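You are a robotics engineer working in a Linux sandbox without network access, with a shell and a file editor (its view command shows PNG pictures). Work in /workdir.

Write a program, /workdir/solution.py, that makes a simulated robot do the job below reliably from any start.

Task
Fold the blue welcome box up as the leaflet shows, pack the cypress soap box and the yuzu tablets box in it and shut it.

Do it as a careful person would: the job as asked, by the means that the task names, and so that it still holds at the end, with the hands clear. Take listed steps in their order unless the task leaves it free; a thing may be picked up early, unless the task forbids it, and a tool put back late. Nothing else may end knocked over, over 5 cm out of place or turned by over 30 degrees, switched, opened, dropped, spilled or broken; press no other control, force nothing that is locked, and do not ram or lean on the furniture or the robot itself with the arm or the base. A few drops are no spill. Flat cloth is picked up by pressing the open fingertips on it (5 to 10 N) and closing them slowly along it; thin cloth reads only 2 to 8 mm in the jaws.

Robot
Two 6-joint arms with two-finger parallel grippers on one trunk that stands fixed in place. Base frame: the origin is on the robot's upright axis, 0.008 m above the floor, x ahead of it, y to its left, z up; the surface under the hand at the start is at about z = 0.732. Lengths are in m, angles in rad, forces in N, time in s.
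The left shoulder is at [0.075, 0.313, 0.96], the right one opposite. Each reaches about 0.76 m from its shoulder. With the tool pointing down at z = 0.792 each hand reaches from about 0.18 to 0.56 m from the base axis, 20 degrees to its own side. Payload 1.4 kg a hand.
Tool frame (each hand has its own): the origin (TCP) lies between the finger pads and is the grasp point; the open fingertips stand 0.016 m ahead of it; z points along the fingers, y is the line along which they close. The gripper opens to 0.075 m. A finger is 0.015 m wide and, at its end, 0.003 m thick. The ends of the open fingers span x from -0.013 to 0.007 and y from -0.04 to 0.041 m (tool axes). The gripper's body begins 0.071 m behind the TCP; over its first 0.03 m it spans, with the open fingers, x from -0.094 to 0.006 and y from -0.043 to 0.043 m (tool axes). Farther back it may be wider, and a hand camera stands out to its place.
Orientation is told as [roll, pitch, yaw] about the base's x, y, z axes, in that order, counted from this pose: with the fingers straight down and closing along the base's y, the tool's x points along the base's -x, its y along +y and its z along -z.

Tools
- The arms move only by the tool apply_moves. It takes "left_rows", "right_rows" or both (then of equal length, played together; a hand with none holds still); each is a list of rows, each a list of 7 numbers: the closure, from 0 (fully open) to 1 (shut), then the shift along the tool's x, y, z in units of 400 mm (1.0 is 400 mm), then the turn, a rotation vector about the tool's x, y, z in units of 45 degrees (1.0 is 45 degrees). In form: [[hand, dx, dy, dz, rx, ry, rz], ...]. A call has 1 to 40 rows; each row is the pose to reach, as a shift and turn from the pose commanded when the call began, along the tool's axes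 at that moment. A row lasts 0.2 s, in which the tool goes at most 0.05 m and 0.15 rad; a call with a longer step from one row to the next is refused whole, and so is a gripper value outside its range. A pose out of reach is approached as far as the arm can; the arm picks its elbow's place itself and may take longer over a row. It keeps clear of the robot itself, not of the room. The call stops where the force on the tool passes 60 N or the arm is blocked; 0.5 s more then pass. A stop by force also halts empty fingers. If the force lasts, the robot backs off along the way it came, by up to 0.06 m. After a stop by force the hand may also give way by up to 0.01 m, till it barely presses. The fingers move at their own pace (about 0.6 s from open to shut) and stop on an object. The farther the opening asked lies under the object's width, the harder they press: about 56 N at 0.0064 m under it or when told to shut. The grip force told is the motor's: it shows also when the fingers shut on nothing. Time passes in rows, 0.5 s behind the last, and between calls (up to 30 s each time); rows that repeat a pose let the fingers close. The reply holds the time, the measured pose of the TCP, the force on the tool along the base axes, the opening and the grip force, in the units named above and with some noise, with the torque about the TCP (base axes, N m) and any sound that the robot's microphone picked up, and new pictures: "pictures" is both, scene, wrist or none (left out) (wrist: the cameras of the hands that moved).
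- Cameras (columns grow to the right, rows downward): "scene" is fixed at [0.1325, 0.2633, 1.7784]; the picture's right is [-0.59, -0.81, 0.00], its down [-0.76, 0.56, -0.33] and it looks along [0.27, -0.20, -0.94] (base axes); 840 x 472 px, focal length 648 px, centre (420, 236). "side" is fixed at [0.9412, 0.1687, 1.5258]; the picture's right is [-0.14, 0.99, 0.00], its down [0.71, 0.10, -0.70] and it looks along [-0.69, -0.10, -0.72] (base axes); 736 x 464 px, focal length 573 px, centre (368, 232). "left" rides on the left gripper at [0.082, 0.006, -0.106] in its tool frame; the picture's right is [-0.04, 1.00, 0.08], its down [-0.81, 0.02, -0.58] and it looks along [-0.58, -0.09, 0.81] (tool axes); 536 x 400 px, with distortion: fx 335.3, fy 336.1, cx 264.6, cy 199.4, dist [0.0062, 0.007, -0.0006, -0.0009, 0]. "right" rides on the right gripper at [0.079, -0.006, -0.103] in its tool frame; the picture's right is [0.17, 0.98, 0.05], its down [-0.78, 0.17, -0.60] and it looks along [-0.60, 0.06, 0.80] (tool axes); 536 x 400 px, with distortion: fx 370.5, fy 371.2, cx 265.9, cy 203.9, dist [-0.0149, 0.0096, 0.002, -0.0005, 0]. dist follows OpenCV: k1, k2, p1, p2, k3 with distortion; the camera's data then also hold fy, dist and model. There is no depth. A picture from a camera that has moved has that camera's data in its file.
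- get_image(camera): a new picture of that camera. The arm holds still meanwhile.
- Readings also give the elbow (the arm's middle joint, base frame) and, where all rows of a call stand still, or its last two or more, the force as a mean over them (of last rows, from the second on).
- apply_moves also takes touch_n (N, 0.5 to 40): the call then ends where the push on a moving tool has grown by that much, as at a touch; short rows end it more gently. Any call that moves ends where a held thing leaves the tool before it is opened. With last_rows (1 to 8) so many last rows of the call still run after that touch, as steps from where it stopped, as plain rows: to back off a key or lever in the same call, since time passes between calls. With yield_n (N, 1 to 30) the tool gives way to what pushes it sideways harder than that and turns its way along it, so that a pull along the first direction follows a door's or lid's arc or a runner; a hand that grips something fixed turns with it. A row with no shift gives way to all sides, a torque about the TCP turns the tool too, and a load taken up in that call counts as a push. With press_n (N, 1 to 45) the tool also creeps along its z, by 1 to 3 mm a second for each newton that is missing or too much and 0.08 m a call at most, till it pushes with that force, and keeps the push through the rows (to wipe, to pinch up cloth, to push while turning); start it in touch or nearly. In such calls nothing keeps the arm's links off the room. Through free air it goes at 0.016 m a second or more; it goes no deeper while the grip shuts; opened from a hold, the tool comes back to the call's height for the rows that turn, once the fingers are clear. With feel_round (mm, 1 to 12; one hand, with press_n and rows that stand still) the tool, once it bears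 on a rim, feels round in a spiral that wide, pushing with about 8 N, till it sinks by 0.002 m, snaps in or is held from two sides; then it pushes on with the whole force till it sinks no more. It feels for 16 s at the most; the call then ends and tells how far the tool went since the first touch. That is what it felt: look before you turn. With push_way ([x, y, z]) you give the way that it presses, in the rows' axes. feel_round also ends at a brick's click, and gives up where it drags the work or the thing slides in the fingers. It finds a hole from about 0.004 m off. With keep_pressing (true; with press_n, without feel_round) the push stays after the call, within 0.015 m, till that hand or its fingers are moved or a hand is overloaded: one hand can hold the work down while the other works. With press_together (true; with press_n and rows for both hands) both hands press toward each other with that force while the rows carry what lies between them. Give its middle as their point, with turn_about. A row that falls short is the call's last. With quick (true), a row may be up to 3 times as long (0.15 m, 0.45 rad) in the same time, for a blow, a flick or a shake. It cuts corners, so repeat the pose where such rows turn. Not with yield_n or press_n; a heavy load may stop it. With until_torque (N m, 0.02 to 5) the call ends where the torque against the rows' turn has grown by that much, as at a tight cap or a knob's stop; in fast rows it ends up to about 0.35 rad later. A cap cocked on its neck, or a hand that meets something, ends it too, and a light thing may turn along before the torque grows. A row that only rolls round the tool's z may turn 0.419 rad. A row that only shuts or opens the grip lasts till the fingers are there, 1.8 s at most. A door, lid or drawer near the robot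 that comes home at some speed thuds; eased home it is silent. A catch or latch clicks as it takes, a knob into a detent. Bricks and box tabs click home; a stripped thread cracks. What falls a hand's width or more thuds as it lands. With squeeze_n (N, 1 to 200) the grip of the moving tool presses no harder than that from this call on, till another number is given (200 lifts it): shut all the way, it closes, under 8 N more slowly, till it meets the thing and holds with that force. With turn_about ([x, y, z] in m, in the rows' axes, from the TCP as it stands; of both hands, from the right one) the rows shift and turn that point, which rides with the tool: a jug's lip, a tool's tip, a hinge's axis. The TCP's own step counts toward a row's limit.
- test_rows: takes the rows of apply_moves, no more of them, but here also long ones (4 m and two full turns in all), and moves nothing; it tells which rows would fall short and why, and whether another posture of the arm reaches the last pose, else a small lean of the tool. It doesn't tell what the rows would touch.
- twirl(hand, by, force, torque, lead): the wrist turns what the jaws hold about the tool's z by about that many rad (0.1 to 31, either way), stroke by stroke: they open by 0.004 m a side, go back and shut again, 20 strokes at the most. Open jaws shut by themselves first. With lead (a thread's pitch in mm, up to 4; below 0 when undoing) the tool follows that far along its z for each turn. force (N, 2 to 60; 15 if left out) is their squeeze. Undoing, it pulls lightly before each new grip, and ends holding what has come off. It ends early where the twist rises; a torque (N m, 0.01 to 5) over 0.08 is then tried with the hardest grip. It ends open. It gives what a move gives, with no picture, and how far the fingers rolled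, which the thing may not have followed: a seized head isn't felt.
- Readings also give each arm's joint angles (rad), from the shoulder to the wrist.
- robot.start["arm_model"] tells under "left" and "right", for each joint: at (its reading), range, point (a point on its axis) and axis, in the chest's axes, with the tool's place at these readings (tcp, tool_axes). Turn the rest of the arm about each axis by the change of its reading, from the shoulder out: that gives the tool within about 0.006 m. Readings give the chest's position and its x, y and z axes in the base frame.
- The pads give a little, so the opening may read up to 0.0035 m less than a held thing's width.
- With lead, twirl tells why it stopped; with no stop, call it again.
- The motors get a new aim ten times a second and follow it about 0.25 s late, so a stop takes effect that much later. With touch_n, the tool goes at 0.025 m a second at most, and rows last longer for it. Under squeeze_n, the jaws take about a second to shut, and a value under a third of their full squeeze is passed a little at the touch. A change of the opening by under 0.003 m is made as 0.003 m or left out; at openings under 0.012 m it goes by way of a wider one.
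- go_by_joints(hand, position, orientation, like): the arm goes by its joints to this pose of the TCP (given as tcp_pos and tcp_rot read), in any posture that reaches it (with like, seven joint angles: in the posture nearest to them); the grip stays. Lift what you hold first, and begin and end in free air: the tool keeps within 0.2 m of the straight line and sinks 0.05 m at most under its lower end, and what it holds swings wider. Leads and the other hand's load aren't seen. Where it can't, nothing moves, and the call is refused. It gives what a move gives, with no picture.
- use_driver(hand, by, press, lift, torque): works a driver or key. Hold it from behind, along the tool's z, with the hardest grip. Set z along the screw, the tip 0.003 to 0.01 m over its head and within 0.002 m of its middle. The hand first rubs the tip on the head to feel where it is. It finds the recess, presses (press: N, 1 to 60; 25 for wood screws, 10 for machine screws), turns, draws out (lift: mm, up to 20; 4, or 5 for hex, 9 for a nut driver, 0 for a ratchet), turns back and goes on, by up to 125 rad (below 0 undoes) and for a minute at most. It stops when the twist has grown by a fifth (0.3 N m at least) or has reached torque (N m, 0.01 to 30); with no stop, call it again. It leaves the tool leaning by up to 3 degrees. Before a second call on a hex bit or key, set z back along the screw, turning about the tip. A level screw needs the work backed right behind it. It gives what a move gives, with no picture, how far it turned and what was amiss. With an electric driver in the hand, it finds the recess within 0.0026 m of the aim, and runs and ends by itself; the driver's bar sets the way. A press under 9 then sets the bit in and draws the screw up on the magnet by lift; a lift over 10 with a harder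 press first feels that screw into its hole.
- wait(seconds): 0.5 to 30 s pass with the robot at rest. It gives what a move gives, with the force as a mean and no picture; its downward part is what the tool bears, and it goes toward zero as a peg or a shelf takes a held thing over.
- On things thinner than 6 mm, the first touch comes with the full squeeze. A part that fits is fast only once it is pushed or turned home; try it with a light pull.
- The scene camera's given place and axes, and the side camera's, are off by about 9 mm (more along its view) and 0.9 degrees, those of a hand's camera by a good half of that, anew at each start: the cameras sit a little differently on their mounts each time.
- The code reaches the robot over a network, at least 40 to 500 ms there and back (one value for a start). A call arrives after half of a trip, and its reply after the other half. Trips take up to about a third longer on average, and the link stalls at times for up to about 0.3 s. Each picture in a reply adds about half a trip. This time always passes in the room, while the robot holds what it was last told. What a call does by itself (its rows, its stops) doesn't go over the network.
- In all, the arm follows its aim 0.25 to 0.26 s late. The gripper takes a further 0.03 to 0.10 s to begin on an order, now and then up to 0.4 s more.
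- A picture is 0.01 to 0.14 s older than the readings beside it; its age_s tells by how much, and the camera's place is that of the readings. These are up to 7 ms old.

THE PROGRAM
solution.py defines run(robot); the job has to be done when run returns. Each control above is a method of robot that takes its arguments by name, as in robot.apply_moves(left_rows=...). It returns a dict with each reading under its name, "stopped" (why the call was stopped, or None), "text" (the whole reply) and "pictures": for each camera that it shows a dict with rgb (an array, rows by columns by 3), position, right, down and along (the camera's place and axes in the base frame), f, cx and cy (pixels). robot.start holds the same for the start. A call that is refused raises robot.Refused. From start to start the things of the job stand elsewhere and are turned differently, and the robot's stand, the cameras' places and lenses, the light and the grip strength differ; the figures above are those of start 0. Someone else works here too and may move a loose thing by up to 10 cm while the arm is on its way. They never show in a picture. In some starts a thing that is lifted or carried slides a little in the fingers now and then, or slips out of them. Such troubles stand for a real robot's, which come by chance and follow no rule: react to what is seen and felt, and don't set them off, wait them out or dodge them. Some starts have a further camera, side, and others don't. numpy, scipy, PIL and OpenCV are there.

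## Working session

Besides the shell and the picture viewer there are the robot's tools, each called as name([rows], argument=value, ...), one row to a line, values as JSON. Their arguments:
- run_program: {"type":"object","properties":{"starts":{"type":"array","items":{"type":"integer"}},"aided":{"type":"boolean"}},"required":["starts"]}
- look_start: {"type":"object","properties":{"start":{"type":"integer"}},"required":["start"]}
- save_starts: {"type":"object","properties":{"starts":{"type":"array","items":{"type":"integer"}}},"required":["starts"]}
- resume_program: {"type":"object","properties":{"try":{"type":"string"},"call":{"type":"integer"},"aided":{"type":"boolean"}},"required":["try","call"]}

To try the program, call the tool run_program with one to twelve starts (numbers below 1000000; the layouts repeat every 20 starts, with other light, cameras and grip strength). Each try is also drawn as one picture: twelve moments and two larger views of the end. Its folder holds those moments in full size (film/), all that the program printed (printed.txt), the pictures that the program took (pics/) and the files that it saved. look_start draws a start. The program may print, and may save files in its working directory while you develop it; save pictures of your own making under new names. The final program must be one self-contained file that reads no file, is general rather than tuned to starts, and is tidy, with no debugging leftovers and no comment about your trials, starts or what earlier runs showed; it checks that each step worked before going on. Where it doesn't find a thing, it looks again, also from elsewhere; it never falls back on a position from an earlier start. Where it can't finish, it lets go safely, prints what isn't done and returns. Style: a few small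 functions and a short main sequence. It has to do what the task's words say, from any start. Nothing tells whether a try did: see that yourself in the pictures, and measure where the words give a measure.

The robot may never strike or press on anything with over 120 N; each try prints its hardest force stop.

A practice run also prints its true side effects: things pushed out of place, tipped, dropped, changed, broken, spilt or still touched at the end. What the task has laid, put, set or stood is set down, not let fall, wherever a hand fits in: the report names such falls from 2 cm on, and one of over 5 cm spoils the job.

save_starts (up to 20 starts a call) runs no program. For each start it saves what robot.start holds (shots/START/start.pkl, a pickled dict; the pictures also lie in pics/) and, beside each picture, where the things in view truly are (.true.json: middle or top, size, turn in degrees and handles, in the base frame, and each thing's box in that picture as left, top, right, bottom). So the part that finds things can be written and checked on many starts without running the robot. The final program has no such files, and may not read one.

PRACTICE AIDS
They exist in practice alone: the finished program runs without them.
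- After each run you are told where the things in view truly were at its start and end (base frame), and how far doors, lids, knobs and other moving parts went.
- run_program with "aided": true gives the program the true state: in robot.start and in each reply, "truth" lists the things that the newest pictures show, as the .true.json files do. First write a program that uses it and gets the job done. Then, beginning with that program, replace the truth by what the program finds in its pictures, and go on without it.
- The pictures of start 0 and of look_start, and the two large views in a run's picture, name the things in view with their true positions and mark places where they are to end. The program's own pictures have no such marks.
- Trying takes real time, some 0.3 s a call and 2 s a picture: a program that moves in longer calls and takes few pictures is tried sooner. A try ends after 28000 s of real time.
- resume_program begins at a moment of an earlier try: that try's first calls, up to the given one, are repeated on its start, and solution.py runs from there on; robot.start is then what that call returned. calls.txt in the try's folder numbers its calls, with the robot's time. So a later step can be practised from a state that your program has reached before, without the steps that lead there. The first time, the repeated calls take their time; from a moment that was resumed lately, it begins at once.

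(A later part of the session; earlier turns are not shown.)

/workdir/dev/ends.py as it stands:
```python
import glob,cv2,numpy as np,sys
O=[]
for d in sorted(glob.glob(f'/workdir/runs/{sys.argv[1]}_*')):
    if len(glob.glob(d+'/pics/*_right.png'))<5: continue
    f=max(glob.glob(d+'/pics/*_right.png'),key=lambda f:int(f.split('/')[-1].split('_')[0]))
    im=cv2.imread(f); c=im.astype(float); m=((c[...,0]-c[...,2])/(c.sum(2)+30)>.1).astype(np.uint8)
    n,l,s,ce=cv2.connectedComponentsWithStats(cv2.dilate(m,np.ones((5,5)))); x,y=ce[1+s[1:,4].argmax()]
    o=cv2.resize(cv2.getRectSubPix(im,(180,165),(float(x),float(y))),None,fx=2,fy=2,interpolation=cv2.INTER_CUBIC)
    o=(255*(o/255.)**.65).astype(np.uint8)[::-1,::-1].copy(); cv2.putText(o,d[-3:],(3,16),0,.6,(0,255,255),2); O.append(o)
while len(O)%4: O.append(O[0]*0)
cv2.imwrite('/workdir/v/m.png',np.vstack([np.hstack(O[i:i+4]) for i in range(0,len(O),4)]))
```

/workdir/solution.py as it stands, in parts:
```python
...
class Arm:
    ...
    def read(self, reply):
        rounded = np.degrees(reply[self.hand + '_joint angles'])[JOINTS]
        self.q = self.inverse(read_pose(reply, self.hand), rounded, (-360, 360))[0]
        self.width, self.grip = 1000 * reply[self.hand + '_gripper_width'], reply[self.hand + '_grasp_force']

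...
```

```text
truly, at the start (base frame, m): blue welcome box middle [0.319, -0.067, 0.743], turned -101.0 degrees; cypress soap box middle [0.576, -0.334, 0.75], turned 0.0 degrees; blue welcome box inside top [0.323, -0.068, 0.744], turned -101.0 degrees; yuzu tablets box middle [0.492, 0.277, 0.75], turned 167.0 degrees; blue welcome box left wall top middle [0.347, 0.085, 0.743], turned to -0.0 degrees (shut 90.0, open 0.0); blue welcome box left inner wall middle [0.353, 0.116, 0.743], turned to -0.0 degrees (shut 90.0, open 0.0); blue welcome box left outer wall middle [0.341, 0.054, 0.743], turned to -0.0 degrees (shut 90.0, open 0.0); blue welcome box left front ear middle [0.262, 0.058, 0.743], turned to -0.0 degrees (shut 90.0, open 0.0); blue welcome box left back ear middle [0.417, 0.029, 0.743], turned to 0.0 degrees (shut 90.0, open 0.0); blue welcome box front wall middle [0.24, -0.052, 0.743], turned to 0.0 degrees (shut 90.0, open 0.0); blue welcome box left lid wing middle [0.495, 0.005, 0.743], turned to 0.0 degrees (shut 90.0, open 0.0); blue welcome box back wall middle [0.398, -0.081, 0.743], turned to -0.0 degrees (shut 90.0, open 0.0); blue welcome box lid middle [0.476, -0.096, 0.743], turned to -0.0 degrees (shut 90.0, open 0.0); blue welcome box right front ear middle [0.221, -0.163, 0.743], turned to -0.0 degrees (shut 90.0, open 0.0); blue welcome box right outer wall middle [0.297, -0.187, 0.743], turned to -0.0 degrees (shut 90.0, open 0.0); blue welcome box right inner wall middle [0.285, -0.25, 0.743], turned to -0.0 degrees (shut 90.0, open 0.0)
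truly, at the end (base frame, m): blue welcome box middle [0.387, 0.0, 0.743], turned -90.0 degrees; cypress soap box middle [0.399, -0.001, 0.753], turned 89.0 degrees; blue welcome box inside top [0.391, 0.0, 0.744], turned -90.0 degrees; yuzu tablets box middle [0.399, 0.001, 0.771], turned 90.0 degrees; blue welcome box left wall top middle [0.388, 0.09, 0.8], turned to 94.1 degrees (shut 90.0, open 0.0); blue welcome box right wall top middle [0.386, -0.09, 0.801], turned to 91.9 degrees (shut 90.0, open 0.0); blue welcome box left front ear middle [0.358, 0.091, 0.77], turned to 89.4 degrees (shut 90.0, open 0.0); blue welcome box right front ear middle [0.357, -0.09, 0.77], turned to 89.4 degrees (shut 90.0, open 0.0); blue welcome box left outer wall middle [0.388, 0.094, 0.772], turned to 89.5 degrees (shut 90.0, open 0.0); blue welcome box right outer wall middle [0.386, -0.093, 0.772], turned to 89.5 degrees (shut 90.0, open 0.0); blue welcome box left lid wing middle [0.389, 0.082, 0.777], turned to 91.4 degrees (shut 90.0, open 0.0); blue welcome box left inner wall middle [0.388, 0.087, 0.772], turned to 85.1 degrees (shut 90.0, open 0.0); blue welcome box right inner wall middle [0.386, -0.086, 0.772], turned to 87.4 degrees (shut 90.0, open 0.0); blue welcome box right lid wing middle [0.387, -0.081, 0.777], turned to 91.6 degrees (shut 90.0, open 0.0); blue welcome box left back ear middle [0.416, 0.09, 0.77], turned to 89.5 degrees (shut 90.0, open 0.0); blue welcome box front wall middle [0.335, 0.001, 0.771], turned to 89.3 degrees (shut 90.0, open 0.0)
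truly, parts that move: blue welcome box left wall top turns from 90 (shut) to 0 (open) degrees: -0 at the start, -0 to 99.6 on the way, 94.1 at the end; blue welcome box left inner wall turns from 90 (shut) to 0 (open) degrees: -0 at the start, -0 to 111.1 on the way, 85.1 at the end; blue welcome box left outer wall turns from 90 (shut) to 0 (open) degrees: -0 at the start, -0 to 90.5 on the way, 89.5 at the end; blue welcome box left front ear turns from 90 (shut) to 0 (open) degrees: -0 at the start, -20.9 to 150.2 on the way, 89.4 at the end; blue welcome box left back ear turns from 90 (shut) to 0 (open) degrees: 0 at the start, -25.1 to 147 on the way, 89.5 at the end; blue welcome box front wall turns from 90 (shut) to 0 (open) degrees: 0 at the start, 0 to 145.6 on the way, 89.3 at the end; blue welcome box left lid wing turns from 90 (shut) to 0 (open) degrees: 0 at the start, 0 to 159.1 on the way, 91.4 at the end; blue welcome box back wall turns from 90 (shut) to 0 (open) degrees: -0 at the start, -0 to 146.9 on the way, 91.1 at the end
The box is folded, packed and shut.

start 458: the program ran to its end; ended at 1085 s after 531 calls; force stops 0; side effects: none; picture: runs/135_start458/film.png
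truly, at the start (base frame, m): blue welcome box middle [0.359, -0.02, 0.742], turned -105.0 degrees; cypress soap box middle [0.588, -0.226, 0.75], turned 120.0 degrees; blue welcome box inside top [0.363, -0.021, 0.744], turned -105.0 degrees; yuzu tablets box middle [0.354, 0.377, 0.749], turned 50.0 degrees; blue welcome box left front ear middle [0.312, 0.109, 0.742], turned to -0.0 degrees (shut 90.0, open 0.0); blue welcome box left wall top middle [0.4, 0.13, 0.742], turned to -0.0 degrees (shut 90.0, open 0.0); blue welcome box left outer wall middle [0.391, 0.099, 0.742], turned to -0.0 degrees (shut 90.0, open 0.0); blue welcome box left inner wall middle [0.408, 0.16, 0.742], turned to -0.0 degrees (shut 90.0, open 0.0); blue welcome box front wall middle [0.282, 0.001, 0.742], turned to 0.0 degrees (shut 90.0, open 0.0); blue welcome box left back ear middle [0.465, 0.068, 0.742], turned to 0.0 degrees (shut 90.0, open 0.0); blue welcome box back wall middle [0.437, -0.04, 0.742], turned to -0.0 degrees (shut 90.0, open 0.0); blue welcome box right inner wall middle [0.311, -0.2, 0.742], turned to -0.0 degrees (shut 90.0, open 0.0); blue welcome box right front ear middle [0.254, -0.108, 0.742], turned to -0.0 degrees (shut 90.0, open 0.0); blue welcome box left lid wing middle [0.54, 0.039, 0.742], turned to 0.0 degrees (shut 90.0, open 0.0); blue welcome box right wall top middle [0.319, -0.169, 0.742], turned to -0.0 degrees (shut 90.0, open 0.0); blue welcome box right outer wall middle [0.328, -0.138, 0.742], turned to -0.0 degrees (shut 90.0, open 0.0)
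truly, at the end (base frame, m): blue welcome box middle [0.381, 0.007, 0.742], turned -91.0 degrees; cypress soap box middle [0.394, 0.004, 0.753], turned -91.0 degrees; blue welcome box inside top [0.385, 0.007, 0.744], turned -91.0 degrees; yuzu tablets box middle [0.396, 0.006, 0.77], turned -90.0 degrees; blue welcome box right wall top middle [0.38, -0.084, 0.8], turned to 92.7 degrees (shut 90.0, open 0.0); blue welcome box right front ear middle [0.351, -0.083, 0.77], turned to 89.4 degrees (shut 90.0, open 0.0); blue welcome box left wall top middle [0.382, 0.097, 0.8], turned to 94.2 degrees (shut 90.0, open 0.0); blue welcome box left front ear middle [0.353, 0.097, 0.77], turned to 89.4 degrees (shut 90.0, open 0.0); blue welcome box right outer wall middle [0.38, -0.087, 0.772], turned to 89.5 degrees (shut 90.0, open 0.0); blue welcome box right inner wall middle [0.38, -0.08, 0.772], turned to 86.6 degrees (shut 90.0, open 0.0); blue welcome box right lid wing middle [0.381, -0.075, 0.777], turned to 92.0 degrees (shut 90.0, open 0.0); blue welcome box left outer wall middle [0.383, 0.1, 0.772], turned to 89.5 degrees (shut 90.0, open 0.0); blue welcome box left inner wall middle [0.382, 0.093, 0.772], turned to 85.1 degrees (shut 90.0, open 0.0); blue welcome box left lid wing middle [0.384, 0.088, 0.777], turned to 90.8 degrees (shut 90.0, open 0.0); blue welcome box right back ear middle [0.409, -0.084, 0.769], turned to 89.5 degrees (shut 90.0, open 0.0); blue welcome box left back ear middle [0.411, 0.096, 0.769], turned to 89.5 degrees (shut 90.0, open 0.0)
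truly, parts that move: blue welcome box left front ear turns from 90 (shut) to 0 (open) degrees: -0 at the start, -23.8 to 149.7 on the way, 89.4 at the end; blue welcome box left wall top turns from 90 (shut) to 0 (open) degrees: -0 at the start, -0 to 99.7 on the way, 94.2 at the end; blue welcome box left outer wall turns from 90 (shut) to 0 (open) degrees: -0 at the start, -0 to 90.4 on the way, 89.5 at the end; blue welcome box left inner wall turns from 90 (shut) to 0 (open) degrees: -0 at the start, -0 to 109.2 on the way, 85.1 at the end; blue welcome box front wall turns from 90 (shut) to 0 (open) degrees: 0 at the start, 0 to 146.8 on the way, 89.3 at the end; blue welcome box left back ear turns from 90 (shut) to 0 (open) degrees: 0 at the start, -27.8 to 149.3 on the way, 89.5 at the end; blue welcome box back wall turns from 90 (shut) to 0 (open) degrees: -0 at the start, -0.1 to 148.3 on the way, 91.1 at the end; blue welcome box right inner wall turns from 90 (shut) to 0 (open) degrees: -0 at the start, -0.1 to 109.8 on the way, 86.6 at the end
The box is folded, packed and shut.

start 459: the program ran to its end; ended at 1129 s after 590 calls; force stops 0; side effects: none; picture: runs/135_start459/film.png
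truly, at the start (base frame, m): blue welcome box middle [0.393, -0.129, 0.746], turned -89.0 degrees; cypress soap box middle [0.512, -0.379, 0.754], turned 177.0 degrees; blue welcome box inside top [0.397, -0.129, 0.747], turned -89.0 degrees; yuzu tablets box middle [0.454, 0.212, 0.752], turned 118.0 degrees; blue welcome box left front ear middle [0.312, -0.018, 0.746], turned to -0.0 degrees (shut 90.0, open 0.0); blue welcome box left inner wall middle [0.39, 0.057, 0.746], turned to -0.0 degrees (shut 90.0, open 0.0); blue welcome box left wall top middle [0.39, 0.026, 0.746], turned to -0.0 degrees (shut 90.0, open 0.0); blue welcome box left outer wall middle [0.391, -0.007, 0.746], turned to -0.0 degrees (shut 90.0, open 0.0); blue welcome box front wall middle [0.313, -0.131, 0.746], turned to 0.0 degrees (shut 90.0, open 0.0); blue welcome box left back ear middle [0.47, -0.015, 0.746], turned to 0.0 degrees (shut 90.0, open 0.0); blue welcome box back wall middle [0.474, -0.128, 0.746], turned to -0.0 degrees (shut 90.0, open 0.0); blue welcome box left lid wing middle [0.551, -0.023, 0.746], turned to 0.0 degrees (shut 90.0, open 0.0); blue welcome box right front ear middle [0.316, -0.243, 0.746], turned to -0.0 degrees (shut 90.0, open 0.0); blue welcome box right inner wall middle [0.397, -0.315, 0.746], turned to -0.0 degrees (shut 90.0, open 0.0); blue welcome box right outer wall middle [0.396, -0.252, 0.746], turned to -0.0 degrees (shut 90.0, open 0.0); blue welcome box right wall top middle [0.396, -0.284, 0.746], turned to -0.0 degrees (shut 90.0, open 0.0)
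truly, at the end (base frame, m): blue welcome box middle [0.376, -0.003, 0.746], turned -88.0 degrees; cypress soap box middle [0.39, -0.005, 0.757], turned -88.0 degrees; blue welcome box inside top [0.38, -0.003, 0.747], turned -88.0 degrees; yuzu tablets box middle [0.385, -0.006, 0.774], turned 92.0 degrees; blue welcome box right wall top middle [0.379, -0.094, 0.804], turned to 93.1 degrees (shut 90.0, open 0.0); blue welcome box left wall top middle [0.373, 0.087, 0.804], turned to 94.2 degrees (shut 90.0, open 0.0); blue welcome box left front ear middle [0.344, 0.086, 0.774], turned to 89.4 degrees (shut 90.0, open 0.0); blue welcome box right outer wall middle [0.379, -0.097, 0.775], turned to 89.5 degrees (shut 90.0, open 0.0); blue welcome box right inner wall middle [0.379, -0.09, 0.775], turned to 86.2 degrees (shut 90.0, open 0.0); blue welcome box right lid wing middle [0.38, -0.085, 0.781], turned to 92.0 degrees (shut 90.0, open 0.0); blue welcome box left outer wall middle [0.373, 0.09, 0.775], turned to 89.5 degrees (shut 90.0, open 0.0); blue welcome box left inner wall middle [0.373, 0.083, 0.775], turned to 85.1 degrees (shut 90.0, open 0.0); blue welcome box left lid wing middle [0.375, 0.078, 0.781], turned to 91.7 degrees (shut 90.0, open 0.0); blue welcome box right back ear middle [0.407, -0.093, 0.773], turned to 89.5 degrees (shut 90.0, open 0.0); blue welcome box left back ear middle [0.402, 0.087, 0.773], turned to 89.5 degrees (shut 90.0, open 0.0); blue welcome box front wall middle [0.324, -0.005, 0.775], turned to 89.3 degrees (shut 90.0, open 0.0)
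truly, parts that move: blue welcome box left front ear turns from 90 (shut) to 0 (open) degrees: -0 at the start, -21.1 to 151.5 on the way, 89.4 at the end; blue welcome box left inner wall turns from 90 (shut) to 0 (open) degrees: -0 at the start, -0 to 103.2 on the way, 85.1 at the end; blue welcome box left wall top turns from 90 (shut) to 0 (open) degrees: -0 at the start, -0 to 99.7 on the way, 94.2 at the end; blue welcome box left outer wall turns from 90 (shut) to 0 (open) degrees: -0 at the start, -0 to 90.5 on the way, 89.5 at the end; blue welcome box front wall turns from 90 (shut) to 0 (open) degrees: 0 at the start, 0 to 146.5 on the way, 89.3 at the end; blue welcome box left back ear turns from 90 (shut) to 0 (open) degrees: 0 at the start, -11.1 to 148.2 on the way, 89.5 at the end; blue welcome box back wall turns from 90 (shut) to 0 (open) degrees: -0 at the start, -0 to 141.9 on the way, 91.1 at the end; blue welcome box left lid wing turns from 90 (shut) to 0 (open) degrees: 0 at the start, 0 to 159.6 on the way, 91.7 at the end
The box is folded, packed and shut.

start 460: the program ran to its end; ended at 1272 s after 645 calls; force stops 0; side effects: none; picture: runs/135_start460/film.png
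truly, at the start (base frame, m): blue welcome box middle [0.265, -0.015, 0.734], turned -92.0 degrees; cypress soap box middle [0.455, -0.228, 0.741], turned -89.0 degrees; blue welcome box inside top [0.269, -0.015, 0.735], turned -92.0 degrees; yuzu tablets box middle [0.445, 0.401, 0.741], turned -53.0 degrees; blue welcome box left wall top middle [0.27, 0.14, 0.734], turned to -0.0 degrees (shut 90.0, open 0.0); blue welcome box left outer wall middle [0.269, 0.107, 0.734], turned to -0.0 degrees (shut 90.0, open 0.0); blue welcome box left back ear middle [0.348, 0.095, 0.734], turned to 0.0 degrees (shut 90.0, open 0.0); blue welcome box left inner wall middle [0.271, 0.171, 0.734], turned to -0.0 degrees (shut 90.0, open 0.0); blue welcome box left front ear middle [0.189, 0.099, 0.734], turned to -0.0 degrees (shut 90.0, open 0.0); blue welcome box left lid wing middle [0.428, 0.083, 0.734], turned to 0.0 degrees (shut 90.0, open 0.0); blue welcome box back wall middle [0.346, -0.017, 0.734], turned to -0.0 degrees (shut 90.0, open 0.0); blue welcome box lid middle [0.425, -0.02, 0.734], turned to -0.0 degrees (shut 90.0, open 0.0); blue welcome box front wall middle [0.185, -0.013, 0.734], turned to 0.0 degrees (shut 90.0, open 0.0); blue welcome box tuck flap middle [0.5, -0.022, 0.734], turned to -0.0 degrees (shut 90.0, open 0.0); blue welcome box right back ear middle [0.341, -0.13, 0.734], turned to 0.0 degrees (shut 90.0, open 0.0); blue welcome box right outer wall middle [0.262, -0.138, 0.734], turned to -0.0 degrees (shut 90.0, open 0.0)
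truly, at the end (base frame, m): blue welcome box middle [0.372, -0.015, 0.734], turned -90.0 degrees; cypress soap box middle [0.381, -0.014, 0.744], turned 90.0 degrees; blue welcome box inside top [0.376, -0.015, 0.735], turned -90.0 degrees; yuzu tablets box middle [0.392, -0.02, 0.761], turned -91.0 degrees; blue welcome box right wall top middle [0.372, -0.105, 0.791], turned to 94.5 degrees (shut 90.0, open 0.0); blue welcome box right front ear middle [0.343, -0.105, 0.762], turned to 89.4 degrees (shut 90.0, open 0.0); blue welcome box right outer wall middle [0.372, -0.108, 0.763], turned to 89.5 degrees (shut 90.0, open 0.0); blue welcome box right lid wing middle [0.373, -0.096, 0.768], turned to 92.4 degrees (shut 90.0, open 0.0); blue welcome box right inner wall middle [0.372, -0.101, 0.763], turned to 84.8 degrees (shut 90.0, open 0.0); blue welcome box left wall top middle [0.371, 0.076, 0.792], turned to 93.1 degrees (shut 90.0, open 0.0); blue welcome box left front ear middle [0.342, 0.075, 0.762], turned to 89.4 degrees (shut 90.0, open 0.0); blue welcome box right back ear middle [0.4, -0.105, 0.761], turned to 89.5 degrees (shut 90.0, open 0.0); blue welcome box left outer wall middle [0.371, 0.079, 0.763], turned to 89.5 degrees (shut 90.0, open 0.0); blue welcome box left inner wall middle [0.371, 0.072, 0.763], turned to 86.1 degrees (shut 90.0, open 0.0); blue welcome box left lid wing middle [0.373, 0.067, 0.768], turned to 90.2 degrees (shut 90.0, open 0.0); blue welcome box left back ear middle [0.4, 0.076, 0.761], turned to 89.5 degrees (shut 90.0, open 0.0)
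truly, parts that move: blue welcome box left wall top turns from 90 (shut) to 0 (open) degrees: -0 at the start, -0 to 99.7 on the way, 93.1 at the end; blue welcome box left outer wall turns from 90 (shut) to 0 (open) degrees: -0 at the start, -0 to 90.4 on the way, 89.5 at the end; blue welcome box left back ear turns from 90 (shut) to 0 (open) degrees: 0 at the start, -12.6 to 150.2 on the way, 89.5 at the end; blue welcome box left inner wall turns from 90 (shut) to 0 (open) degrees: -0 at the start, -0 to 111.5 on the way, 86.1 at the end; blue welcome box left front ear turns from 90 (shut) to 0 (open) degrees: -0 at the start, -13.6 to 150.4 on the way, 89.4 at the end; blue welcome box left lid wing turns from 90 (shut) to 0 (open) degrees: 0 at the start, -0.1 to 157.3 on the way, 90.2 at the end; blue welcome box back wall turns from 90 (shut) to 0 (open) degrees: -0 at the start, -0 to 142.9 on the way, 91.1 at the end; blue welcome box lid turns from 90 (shut) to 0 (open) degrees: -0 at the start, -8.6 to 91.5 on the way, 91.5 at the end
The box is folded, packed and shut.

start 461: the program ran to its end; ended at 1415 s after 651 calls; force stops 0; side effects: none; picture: runs/135_start461/film.png
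truly, at the start (base frame, m): blue welcome box middle [0.379, -0.088, 0.733], turned -105.0 degrees; cypress soap box middle [0.518, -0.433, 0.742], turned 79.0 degrees; blue welcome box inside top [0.382, -0.089, 0.735], turned -105.0 degrees; yuzu tablets box middle [0.606, 0.207, 0.741], turned -7.0 degrees; blue welcome box right inner wall middle [0.33, -0.267, 0.733], turned to -0.0 degrees (shut 90.0, open 0.0); blue welcome box right wall top middle [0.338, -0.237, 0.733], turned to -0.0 degrees (shut 90.0, open 0.0); blue welcome box right outer wall middle [0.346, -0.206, 0.733], turned to -0.0 degrees (shut 90.0, open 0.0); blue welcome box right front ear middle [0.273, -0.175, 0.733], turned to -0.0 degrees (shut 90.0, open 0.0); blue welcome box left inner wall middle [0.427, 0.092, 0.733], turned to -0.0 degrees (shut 90.0, open 0.0); blue welcome box right back ear middle [0.425, -0.217, 0.733], turned to 0.0 degrees (shut 90.0, open 0.0)
truly, at the end (base frame, m): blue welcome box middle [0.387, 0.005, 0.733], turned -88.0 degrees; cypress soap box middle [0.398, 0.007, 0.745], turned 92.0 degrees; blue welcome box inside top [0.391, 0.005, 0.735], turned -88.0 degrees; yuzu tablets box middle [0.4, 0.006, 0.763], turned -88.0 degrees; blue welcome box left wall top middle [0.385, 0.095, 0.791], turned to 94.3 degrees (shut 90.0, open 0.0); blue welcome box right wall top middle [0.39, -0.085, 0.791], turned to 94.2 degrees (shut 90.0, open 0.0); blue welcome box left front ear middle [0.355, 0.094, 0.761], turned to 89.4 degrees (shut 90.0, open 0.0); blue welcome box right front ear middle [0.36, -0.086, 0.761], turned to 89.4 degrees (shut 90.0, open 0.0); blue welcome box left outer wall middle [0.385, 0.098, 0.763], turned to 89.5 degrees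 (shut 90.0, open 0.0); blue welcome box left inner wall middle [0.385, 0.091, 0.763], turned to 85.0 degrees (shut 90.0, open 0.0); blue welcome box left lid wing middle [0.386, 0.086, 0.768], turned to 91.9 degrees (shut 90.0, open 0.0); blue welcome box right outer wall middle [0.39, -0.089, 0.763], turned to 89.5 degrees (shut 90.0, open 0.0); blue welcome box right inner wall middle [0.39, -0.081, 0.763], turned to 85.1 degrees (shut 90.0, open 0.0); blue welcome box right lid wing middle [0.391, -0.076, 0.768], turned to 92.8 degrees (shut 90.0, open 0.0); blue welcome box left back ear middle [0.413, 0.096, 0.761], turned to 89.5 degrees (shut 90.0, open 0.0); blue welcome box right back ear middle [0.418, -0.084, 0.761], turned to 89.5 degrees (shut 90.0, open 0.0)
truly, parts that move: blue welcome box right inner wall turns from 90 (shut) to 0 (open) degrees: -0 at the start, -0 to 110.6 on the way, 85.1 at the end; blue welcome box right wall top turns from 90 (shut) to 0 (open) degrees: -0 at the start, -0.5 to 97.6 on the way, 94.2 at the end; blue welcome box right outer wall turns from 90 (shut) to 0 (open) degrees: -0 at the start, -1.5 to 90.4 on the way, 89.5 at the end; blue welcome box right front ear turns from 90 (shut) to 0 (open) degrees: -0 at the start, -4.7 to 150.3 on the way, 89.4 at the end; blue welcome box left inner wall turns from 90 (shut) to 0 (open) degrees: -0 at the start, -0 to 111.3 on the way, 85 at the end; blue welcome box right back ear turns from 90 (shut) to 0 (open) degrees: 0 at the start, -10.4 to 149.2 on the way, 89.5 at the end; blue welcome box left front ear turns from 90 (shut) to 0 (open) degrees: -0 at the start, -4.7 to 149.4 on the way, 89.4 at the end; blue welcome box left wall top turns from 90 (shut) to 0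 (open) degrees: -0 at the start, -0 to 99.4 on the way, 94.3 at the end
The box is folded, packed and shut.

start 462: the program ran to its end; ended at 1309 s after 677 calls; force stops 0; side effects: none; picture: runs/135_start462/film.png
truly, at the start (base frame, m): blue welcome box middle [0.424, -0.014, 0.733], turned -55.0 degrees; cypress soap box middle [0.575, -0.233, 0.741], turned -16.0 degrees; blue welcome box inside top [0.428, -0.012, 0.735], turned -55.0 degrees; yuzu tablets box middle [0.501, 0.308, 0.739], turned 144.0 degrees; blue pyjama top middle [0.63, 0.599, 0.766], its own corners (two of the hem, then the upper outer ends) [[0.666, 0.504, 0.735], [0.665, 0.596, 0.733], [0.699, 0.671, 0.736], [0.536, 0.561, 0.733]], the middle of its top edge [0.585, 0.692, 0.742], 23% lying open; blue welcome box right front ear middle [0.423, -0.151, 0.733], turned to -0.0 degrees (shut 90.0, open 0.0); blue welcome box left inner wall middle [0.318, 0.139, 0.733], turned to -0.0 degrees (shut 90.0, open 0.0)
truly, at the end (base frame, m): blue welcome box middle [0.366, 0.003, 0.733], turned -95.0 degrees; cypress soap box middle [0.375, 0.0, 0.744], turned 87.0 degrees; blue welcome box inside top [0.37, 0.002, 0.735], turned -95.0 degrees; yuzu tablets box middle [0.378, 0.002, 0.761], turned 86.0 degrees; blue welcome box right wall top middle [0.358, -0.087, 0.791], turned to 91.8 degrees (shut 90.0, open 0.0); blue welcome box left wall top middle [0.373, 0.092, 0.791], turned to 94.2 degrees (shut 90.0, open 0.0); blue welcome box left front ear middle [0.343, 0.095, 0.761], turned to 89.4 degrees (shut 90.0, open 0.0); blue welcome box right outer wall middle [0.358, -0.091, 0.762], turned to 89.5 degrees (shut 90.0, open 0.0);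 blue welcome box right inner wall middle [0.359, -0.084, 0.763], turned to 87.5 degrees (shut 90.0, open 0.0); blue welcome box left outer wall middle [0.373, 0.096, 0.762], turned to 89.5 degrees (shut 90.0, open 0.0); blue welcome box right lid wing middle [0.36, -0.078, 0.768], turned to 92.6 degrees (shut 90.0, open 0.0); blue welcome box left lid wing middle [0.373, 0.084, 0.768], turned to 90.6 degrees (shut 90.0, open 0.0); blue welcome box left inner wall middle [0.372, 0.089, 0.763], turned to 85.0 degrees (shut 90.0, open 0.0); blue welcome box right back ear middle [0.387, -0.09, 0.76], turned to 89.5 degrees (shut 90.0, open 0.0); blue welcome box left back ear middle [0.401, 0.09, 0.76], turned to 89.5 degrees (shut 90.0, open 0.0); blue welcome box lid middle [0.366, 0.002, 0.789], turned to 91.3 degrees (shut 90.0, open 0.0)
truly, parts that move: blue welcome box right front ear turns from 90 (shut) to 0 (open) degrees: -0 at the start, -20.6 to 150.1 on the way, 89.4 at the end; blue welcome box left inner wall turns from 90 (shut) to 0 (open) degrees: -0 at the start, -0 to 107.9 on the way, 85 at the end; blue welcome box left back ear turns from 90 (shut) to 0 (open) degrees: 0 at the start, -11.9 to 145.7 on the way, 89.5 at the end; blue welcome box left lid wing turns from 90 (shut) to 0 (open) degrees: 0 at the start, -0.1 to 160.6 on the way, 90.6 at the end; blue welcome box left wall top turns from 90 (shut) to 0 (open) degrees: -0 at the start, -0 to 99.6 on the way, 94.2 at the end; blue welcome box left outer wall turns from 90 (shut) to 0 (open) degrees: -0 at the start, -0 to 90.4 on the way, 89.5 at the end; blue welcome box back wall turns from 90 (shut) to 0 (open) degrees: -0 at the start, -0 to 141.9 on the way, 91.2 at the end; blue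 welcome box left front ear turns from 90 (shut) to 0 (open) degrees: -0 at the start, -20.6 to 150.6 on the way, 89.4 at the end
The box is folded, packed and shut.

start 466: the program ran to its end; ended at 1311 s after 655 calls; force stops 0; side effects: none; picture: runs/135_start466/film.png
truly, at the start (base frame, m): blue welcome box middle [0.29, 0.174, 0.74], turned -82.0 degrees; cypress soap box middle [0.439, -0.124, 0.747], turned -144.0 degrees; blue welcome box inside top [0.294, 0.175, 0.742], turned -82.0 degrees; yuzu tablets box middle [0.399, 0.504, 0.747], turned 149.0 degrees; blue welcome box right wall top middle [0.311, 0.021, 0.74], turned to -0.0 degrees (shut 90.0, open 0.0); blue welcome box right outer wall middle [0.307, 0.053, 0.74], turned to -0.0 degrees (shut 90.0, open 0.0); blue welcome box right front ear middle [0.227, 0.052, 0.74], turned to -0.0 degrees (shut 90.0, open 0.0); blue welcome box right inner wall middle [0.316, -0.01, 0.74], turned to -0.0 degrees (shut 90.0, open 0.0); blue welcome box right back ear middle [0.384, 0.074, 0.74], turned to 0.0 degrees (shut 90.0, open 0.0); blue welcome box front wall middle [0.211, 0.163, 0.74], turned to 0.0 degrees (shut 90.0, open 0.0); blue welcome box back wall middle [0.37, 0.185, 0.74], turned to -0.0 degrees (shut 90.0, open 0.0); blue welcome box right lid wing middle [0.462, 0.094, 0.74], turned to 0.0 degrees (shut 90.0, open 0.0); blue welcome box left inner wall middle [0.265, 0.359, 0.74], turned to -0.0 degrees (shut 90.0, open 0.0); blue welcome box lid middle [0.448, 0.196, 0.74], turned to -0.0 degrees (shut 90.0, open 0.0); blue welcome box left wall top middle [0.269, 0.328, 0.74], turned to -0.0 degrees (shut 90.0, open 0.0); blue welcome box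 left front ear middle [0.196, 0.275, 0.74], turned to -0.0 degrees (shut 90.0, open 0.0)
truly, at the end (base frame, m): blue welcome box middle [0.383, 0.002, 0.74], turned -91.0 degrees; cypress soap box middle [0.396, 0.004, 0.75], turned -89.0 degrees; blue welcome box inside top [0.387, 0.002, 0.742], turned -91.0 degrees; yuzu tablets box middle [0.393, -0.004, 0.768], turned 89.0 degrees; blue welcome box right wall top middle [0.381, -0.089, 0.798], turned to 92.7 degrees (shut 90.0, open 0.0); blue welcome box left wall top middle [0.384, 0.092, 0.798], turned to 94.1 degrees (shut 90.0, open 0.0); blue welcome box right front ear middle [0.352, -0.088, 0.768], turned to 89.4 degrees (shut 90.0, open 0.0); blue welcome box left front ear middle [0.355, 0.092, 0.768], turned to 89.4 degrees (shut 90.0, open 0.0); blue welcome box right outer wall middle [0.381, -0.092, 0.769], turned to 89.5 degrees (shut 90.0, open 0.0); blue welcome box left outer wall middle [0.384, 0.095, 0.769], turned to 89.5 degrees (shut 90.0, open 0.0); blue welcome box right inner wall middle [0.381, -0.085, 0.77], turned to 86.6 degrees (shut 90.0, open 0.0); blue welcome box right lid wing middle [0.382, -0.08, 0.775], turned to 90.7 degrees (shut 90.0, open 0.0); blue welcome box left inner wall middle [0.384, 0.088, 0.77], turned to 85.2 degrees (shut 90.0, open 0.0); blue welcome box left lid wing middle [0.385, 0.083, 0.775], turned to 91.2 degrees (shut 90.0, open 0.0); blue welcome box right back ear middle [0.41, -0.089, 0.767], turned to 89.5 degrees (shut 90.0, open 0.0); blue welcome box left back ear middle [0.413, 0.091, 0.767], turned to 89.4 degrees (shut 90.0, open 0.0)
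truly, parts that move: blue welcome box right wall top turns from 90 (shut) to 0 (open) degrees: -0 at the start, -0.6 to 98.6 on the way, 92.7 at the end; blue welcome box right outer wall turns from 90 (shut) to 0 (open) degrees: -0 at the start, -0 to 90.4 on the way, 89.5 at the end; blue welcome box right front ear turns from 90 (shut) to 0 (open) degrees: -0 at the start, -16.9 to 151.9 on the way, 89.4 at the end; blue welcome box right inner wall turns from 90 (shut) to 0 (open) degrees: -0 at the start, -0 to 111 on the way, 86.6 at the end; blue welcome box right back ear turns from 90 (shut) to 0 (open) degrees: 0 at the start, -20.3 to 149.6 on the way, 89.5 at the end; blue welcome box front wall turns from 90 (shut) to 0 (open) degrees: 0 at the start, 0 to 144.3 on the way, 89.3 at the end; blue welcome box back wall turns from 90 (shut) to 0 (open) degrees: -0 at the start, -0 to 145.8 on the way, 91.1 at the end; blue welcome box right lid wing turns from 90 (shut) to 0 (open) degrees: 0 at the start, -0.2 to 158 on the way, 90.7 at the end
The box is folded, packed and shut.
```

```bash
cd /workdir; cmp solution.py keep/sol_135.py && cmp solution.py runs/135_start466/solution.py && echo same; python3 dev/ends.py 135; python3 - <<'E'
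from itertools import groupby
import glob,cv2,numpy as np
for d in sorted(glob.glob('runs/135_*')):
    L=[l.split() for l in open(d+'/calls.txt') if l[0].isdigit()]
    print(d[-3:],(' '.join((f"{len(g)}" if k=='apply_moves' else f"i{len(g)}") for k,g in ((k,list(g)) for k,g in groupby(L[52:],key=lambda l:l[3])))).replace(' i3 1 i2','A').replace(' i3','L').replace(' i2','m').replace(' i1','.'))
F=sorted(glob.glob('runs/135_start451/pics/*_right.png'),key=lambda f:int(f.split('/')[-1].split('_')[0]))[-10:-4]
row=np.hstack([cv2.resize(cv2.imread(f),(240,180),interpolation=cv2.INTER_AREA) for f in F])
cv2.imwrite('v/a.png',np.vstack([cv2.imread('v/m.png'),(255*(row/255.)**.65).astype(np.uint8)]))
E
```

```text
same
442 i1 1 i5 1. 1. 8L 1L 21L 9L 7L 8L 7L 7L 8L 14A 14A 3m 5A 3m 5A 3m 5A 3m 5A 5m 8m 16L 4L 4m 6m 15L 4 i5 1L 1. 1. 4. 5 i5 1L 1. 1. 115. 5 i5 4m 10L 4m 10L 3m 39A 1
451 i1 1 i5 1. 1. 8L 1L 21L 7L 7L 8L 7L 8L 21L 7L 7L 8L 14A 14A 14A 3m 5A 3m 5A 3m 5A 3m 5A 5m 8m 15L 4L 4m 6m 14L 4 i5 1L 1. 1. 4. 5 i5 1L 1. 1. 169. 5 i5 5m 10L 4m 10L 3m 41A 1
452 i1 1 i5 1. 1. 8L 1L 15L 14L 7L 7L 7L 8L 21L 7L 7L 8L 14A 14A 3m 5A 3m 5A 3m 5A 3m 5A 5m 8m 17L 12L 4m 6m 17L 10 i5 1L 1. 1. 4. 5 i5 1L 1. 1. 61. 5 i5 4m 10L 4m 10L 3m 39A 1
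455 i1 1 i5 1. 1. 8L 1L 30L 7L 8L 21L 7L 7L 9L 8L 14A 14A 3m 5A 3m 5A 3m 5A 3m 5A 5m 8m 15L 4L 4m 6m 17L 4 i5 1L 1. 1. 4. 5 i5 1L 1. 1. 191. 5 i5 4m 10L 4m 10L 3m 40A 1
456 i1 1L 1L 19L 9L 7L 7L 8L 13L 8L 7L 7L 7L 8L 14A 14A 3m 5A 3m 5A 3m 5A 3m 5A 5m 8m 17L 12L 4m 6m 17L 10 i5 1L 1. 1. 4. 5 i5 1L 1. 1. 147. 5 i5 5m 10L 4m 10L 3m 38A 1
457 i1 1L 1L 19L 7L 8L 19L 7L 8L 14A 14A 3m 5A 3m 5A 3m 5A 3m 5A 5m 8m 15L 4L 4m 6m 15L 4 i5 1L 1. 1. 4. 5 i5 1L 1. 1. 65. 5 i5 4m 10L 4m 10L 3m 39A 1
458 i1 1L 1L 17L 7L 8L 14L 7L 8L 14A 14A 3m 5A 3m 5A 3m 5A 3m 5A 5m 8m 16L 4L 4m 6m 16L 4 i5 1L 1. 1. 3 i5 1L 1. 3. 1. 4. 5 i5 1L 1. 1. 51. 5 i5 4m 10L 4m 10L 3m 39A 1
459 i1 1 i5 1. 1. 65L 1L 24L 7L 8L 12L 7L 8L 14A 14A 3m 5A 3m 5A 3m 5A 3m 5A 5m 8m 16L 4L 4m 6m 14L 4 i5 1L 1. 1. 4. 5 i5 1L 1. 1. 53. 5 i5 5m 10L 4m 10L 3m 38A 1
460 i1 1 i5 1. 1. 8L 1L 7L 10L 8L 21L 7L 10L 8L 14A 14A 3m 5A 3m 5A 3m 5A 11A 3m 5A 5m 8m 17L 4L 4m 6m 15L 4 i5 1L 1. 1. 4. 5 i5 1L 1. 1. 137. 5 i5 4m 10L 4m 10L 3m 40A 1
461 i1 1L 1L 25L 7L 7L 8L 15L 7L 10L 7L 8L 14A 14A 3m 5A 3m 5A 3m 5A 3m 5A 5m 8m 15L 4L 4m 6m 15L 4 i5 1L 1. 1. 4. 5 i5 1L 1. 1. 151. 5 i5 4m 10L 4m 10L 3m 39A 1
462 i1 1 i5 1. 1. 8L 1L 21L 7L 8L 9L 7L 7L 8L 14A 14A 3m 5A 3m 5A 3m 5A 3m 5A 5m 8m 15L 4L 5m 6m 15L 4 i5 1L 1. 1. 8 i5 1L 1. 1. 4. 5 i5 1L 1. 1. 121. 5 i5 4m 10L 4m 10L 3m 46L 2m 4m 30A 1
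466 i1 1 i5 1. 1. 8L 1L 30L 7L 8L 21L 7L 8L 14A 14A 3m 5A 3m 5A 3m 5A 3m 5A 6m 8m 15L 4L 4m 6m 15L 4 i5 1L 1. 1. 4. 5 i5 1L 1. 1. 159. 5 i5 4m 10L 4m 10L 3m 39A 1
```

View /workdir/v/a.png

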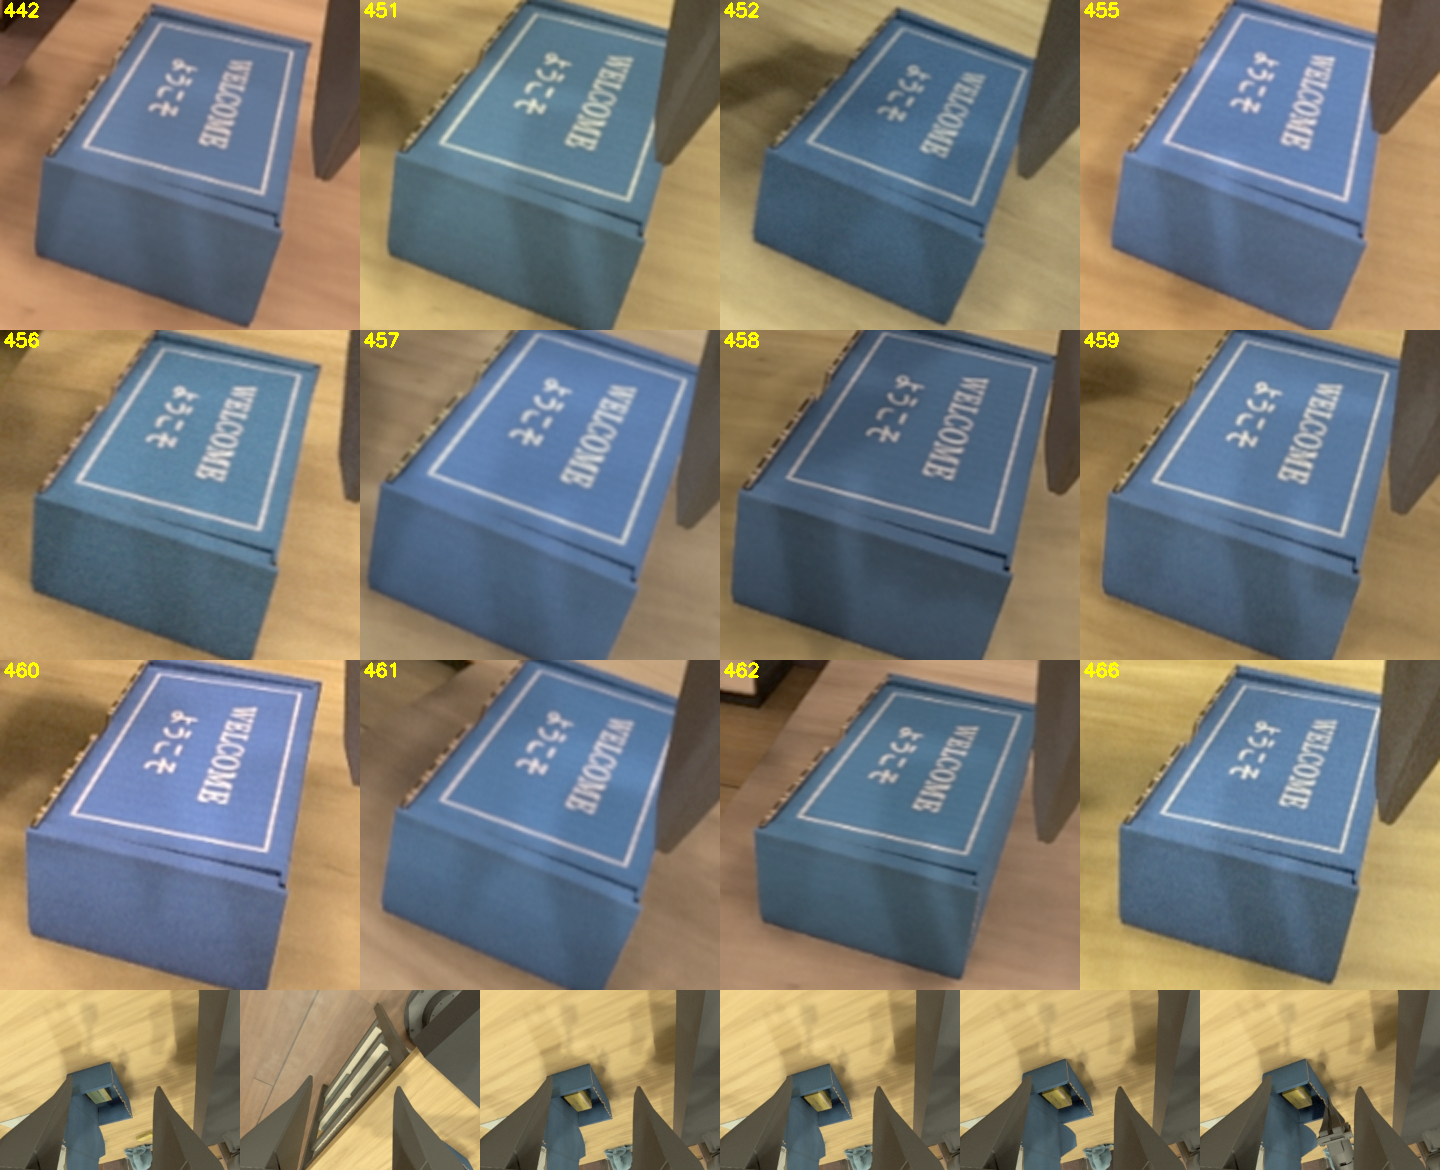

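```bash
cd /workdir && cmp solution.py keep/sol_135.py && echo same && python -c "import ast;ast.parse(open('solution.py').read());print('parses')" && wc -l solution.py && grep -nE "open\(|pickle|truth|imwrite|\.save\(" solution.py | head
```

```text
same
parses
1601 solution.py
```

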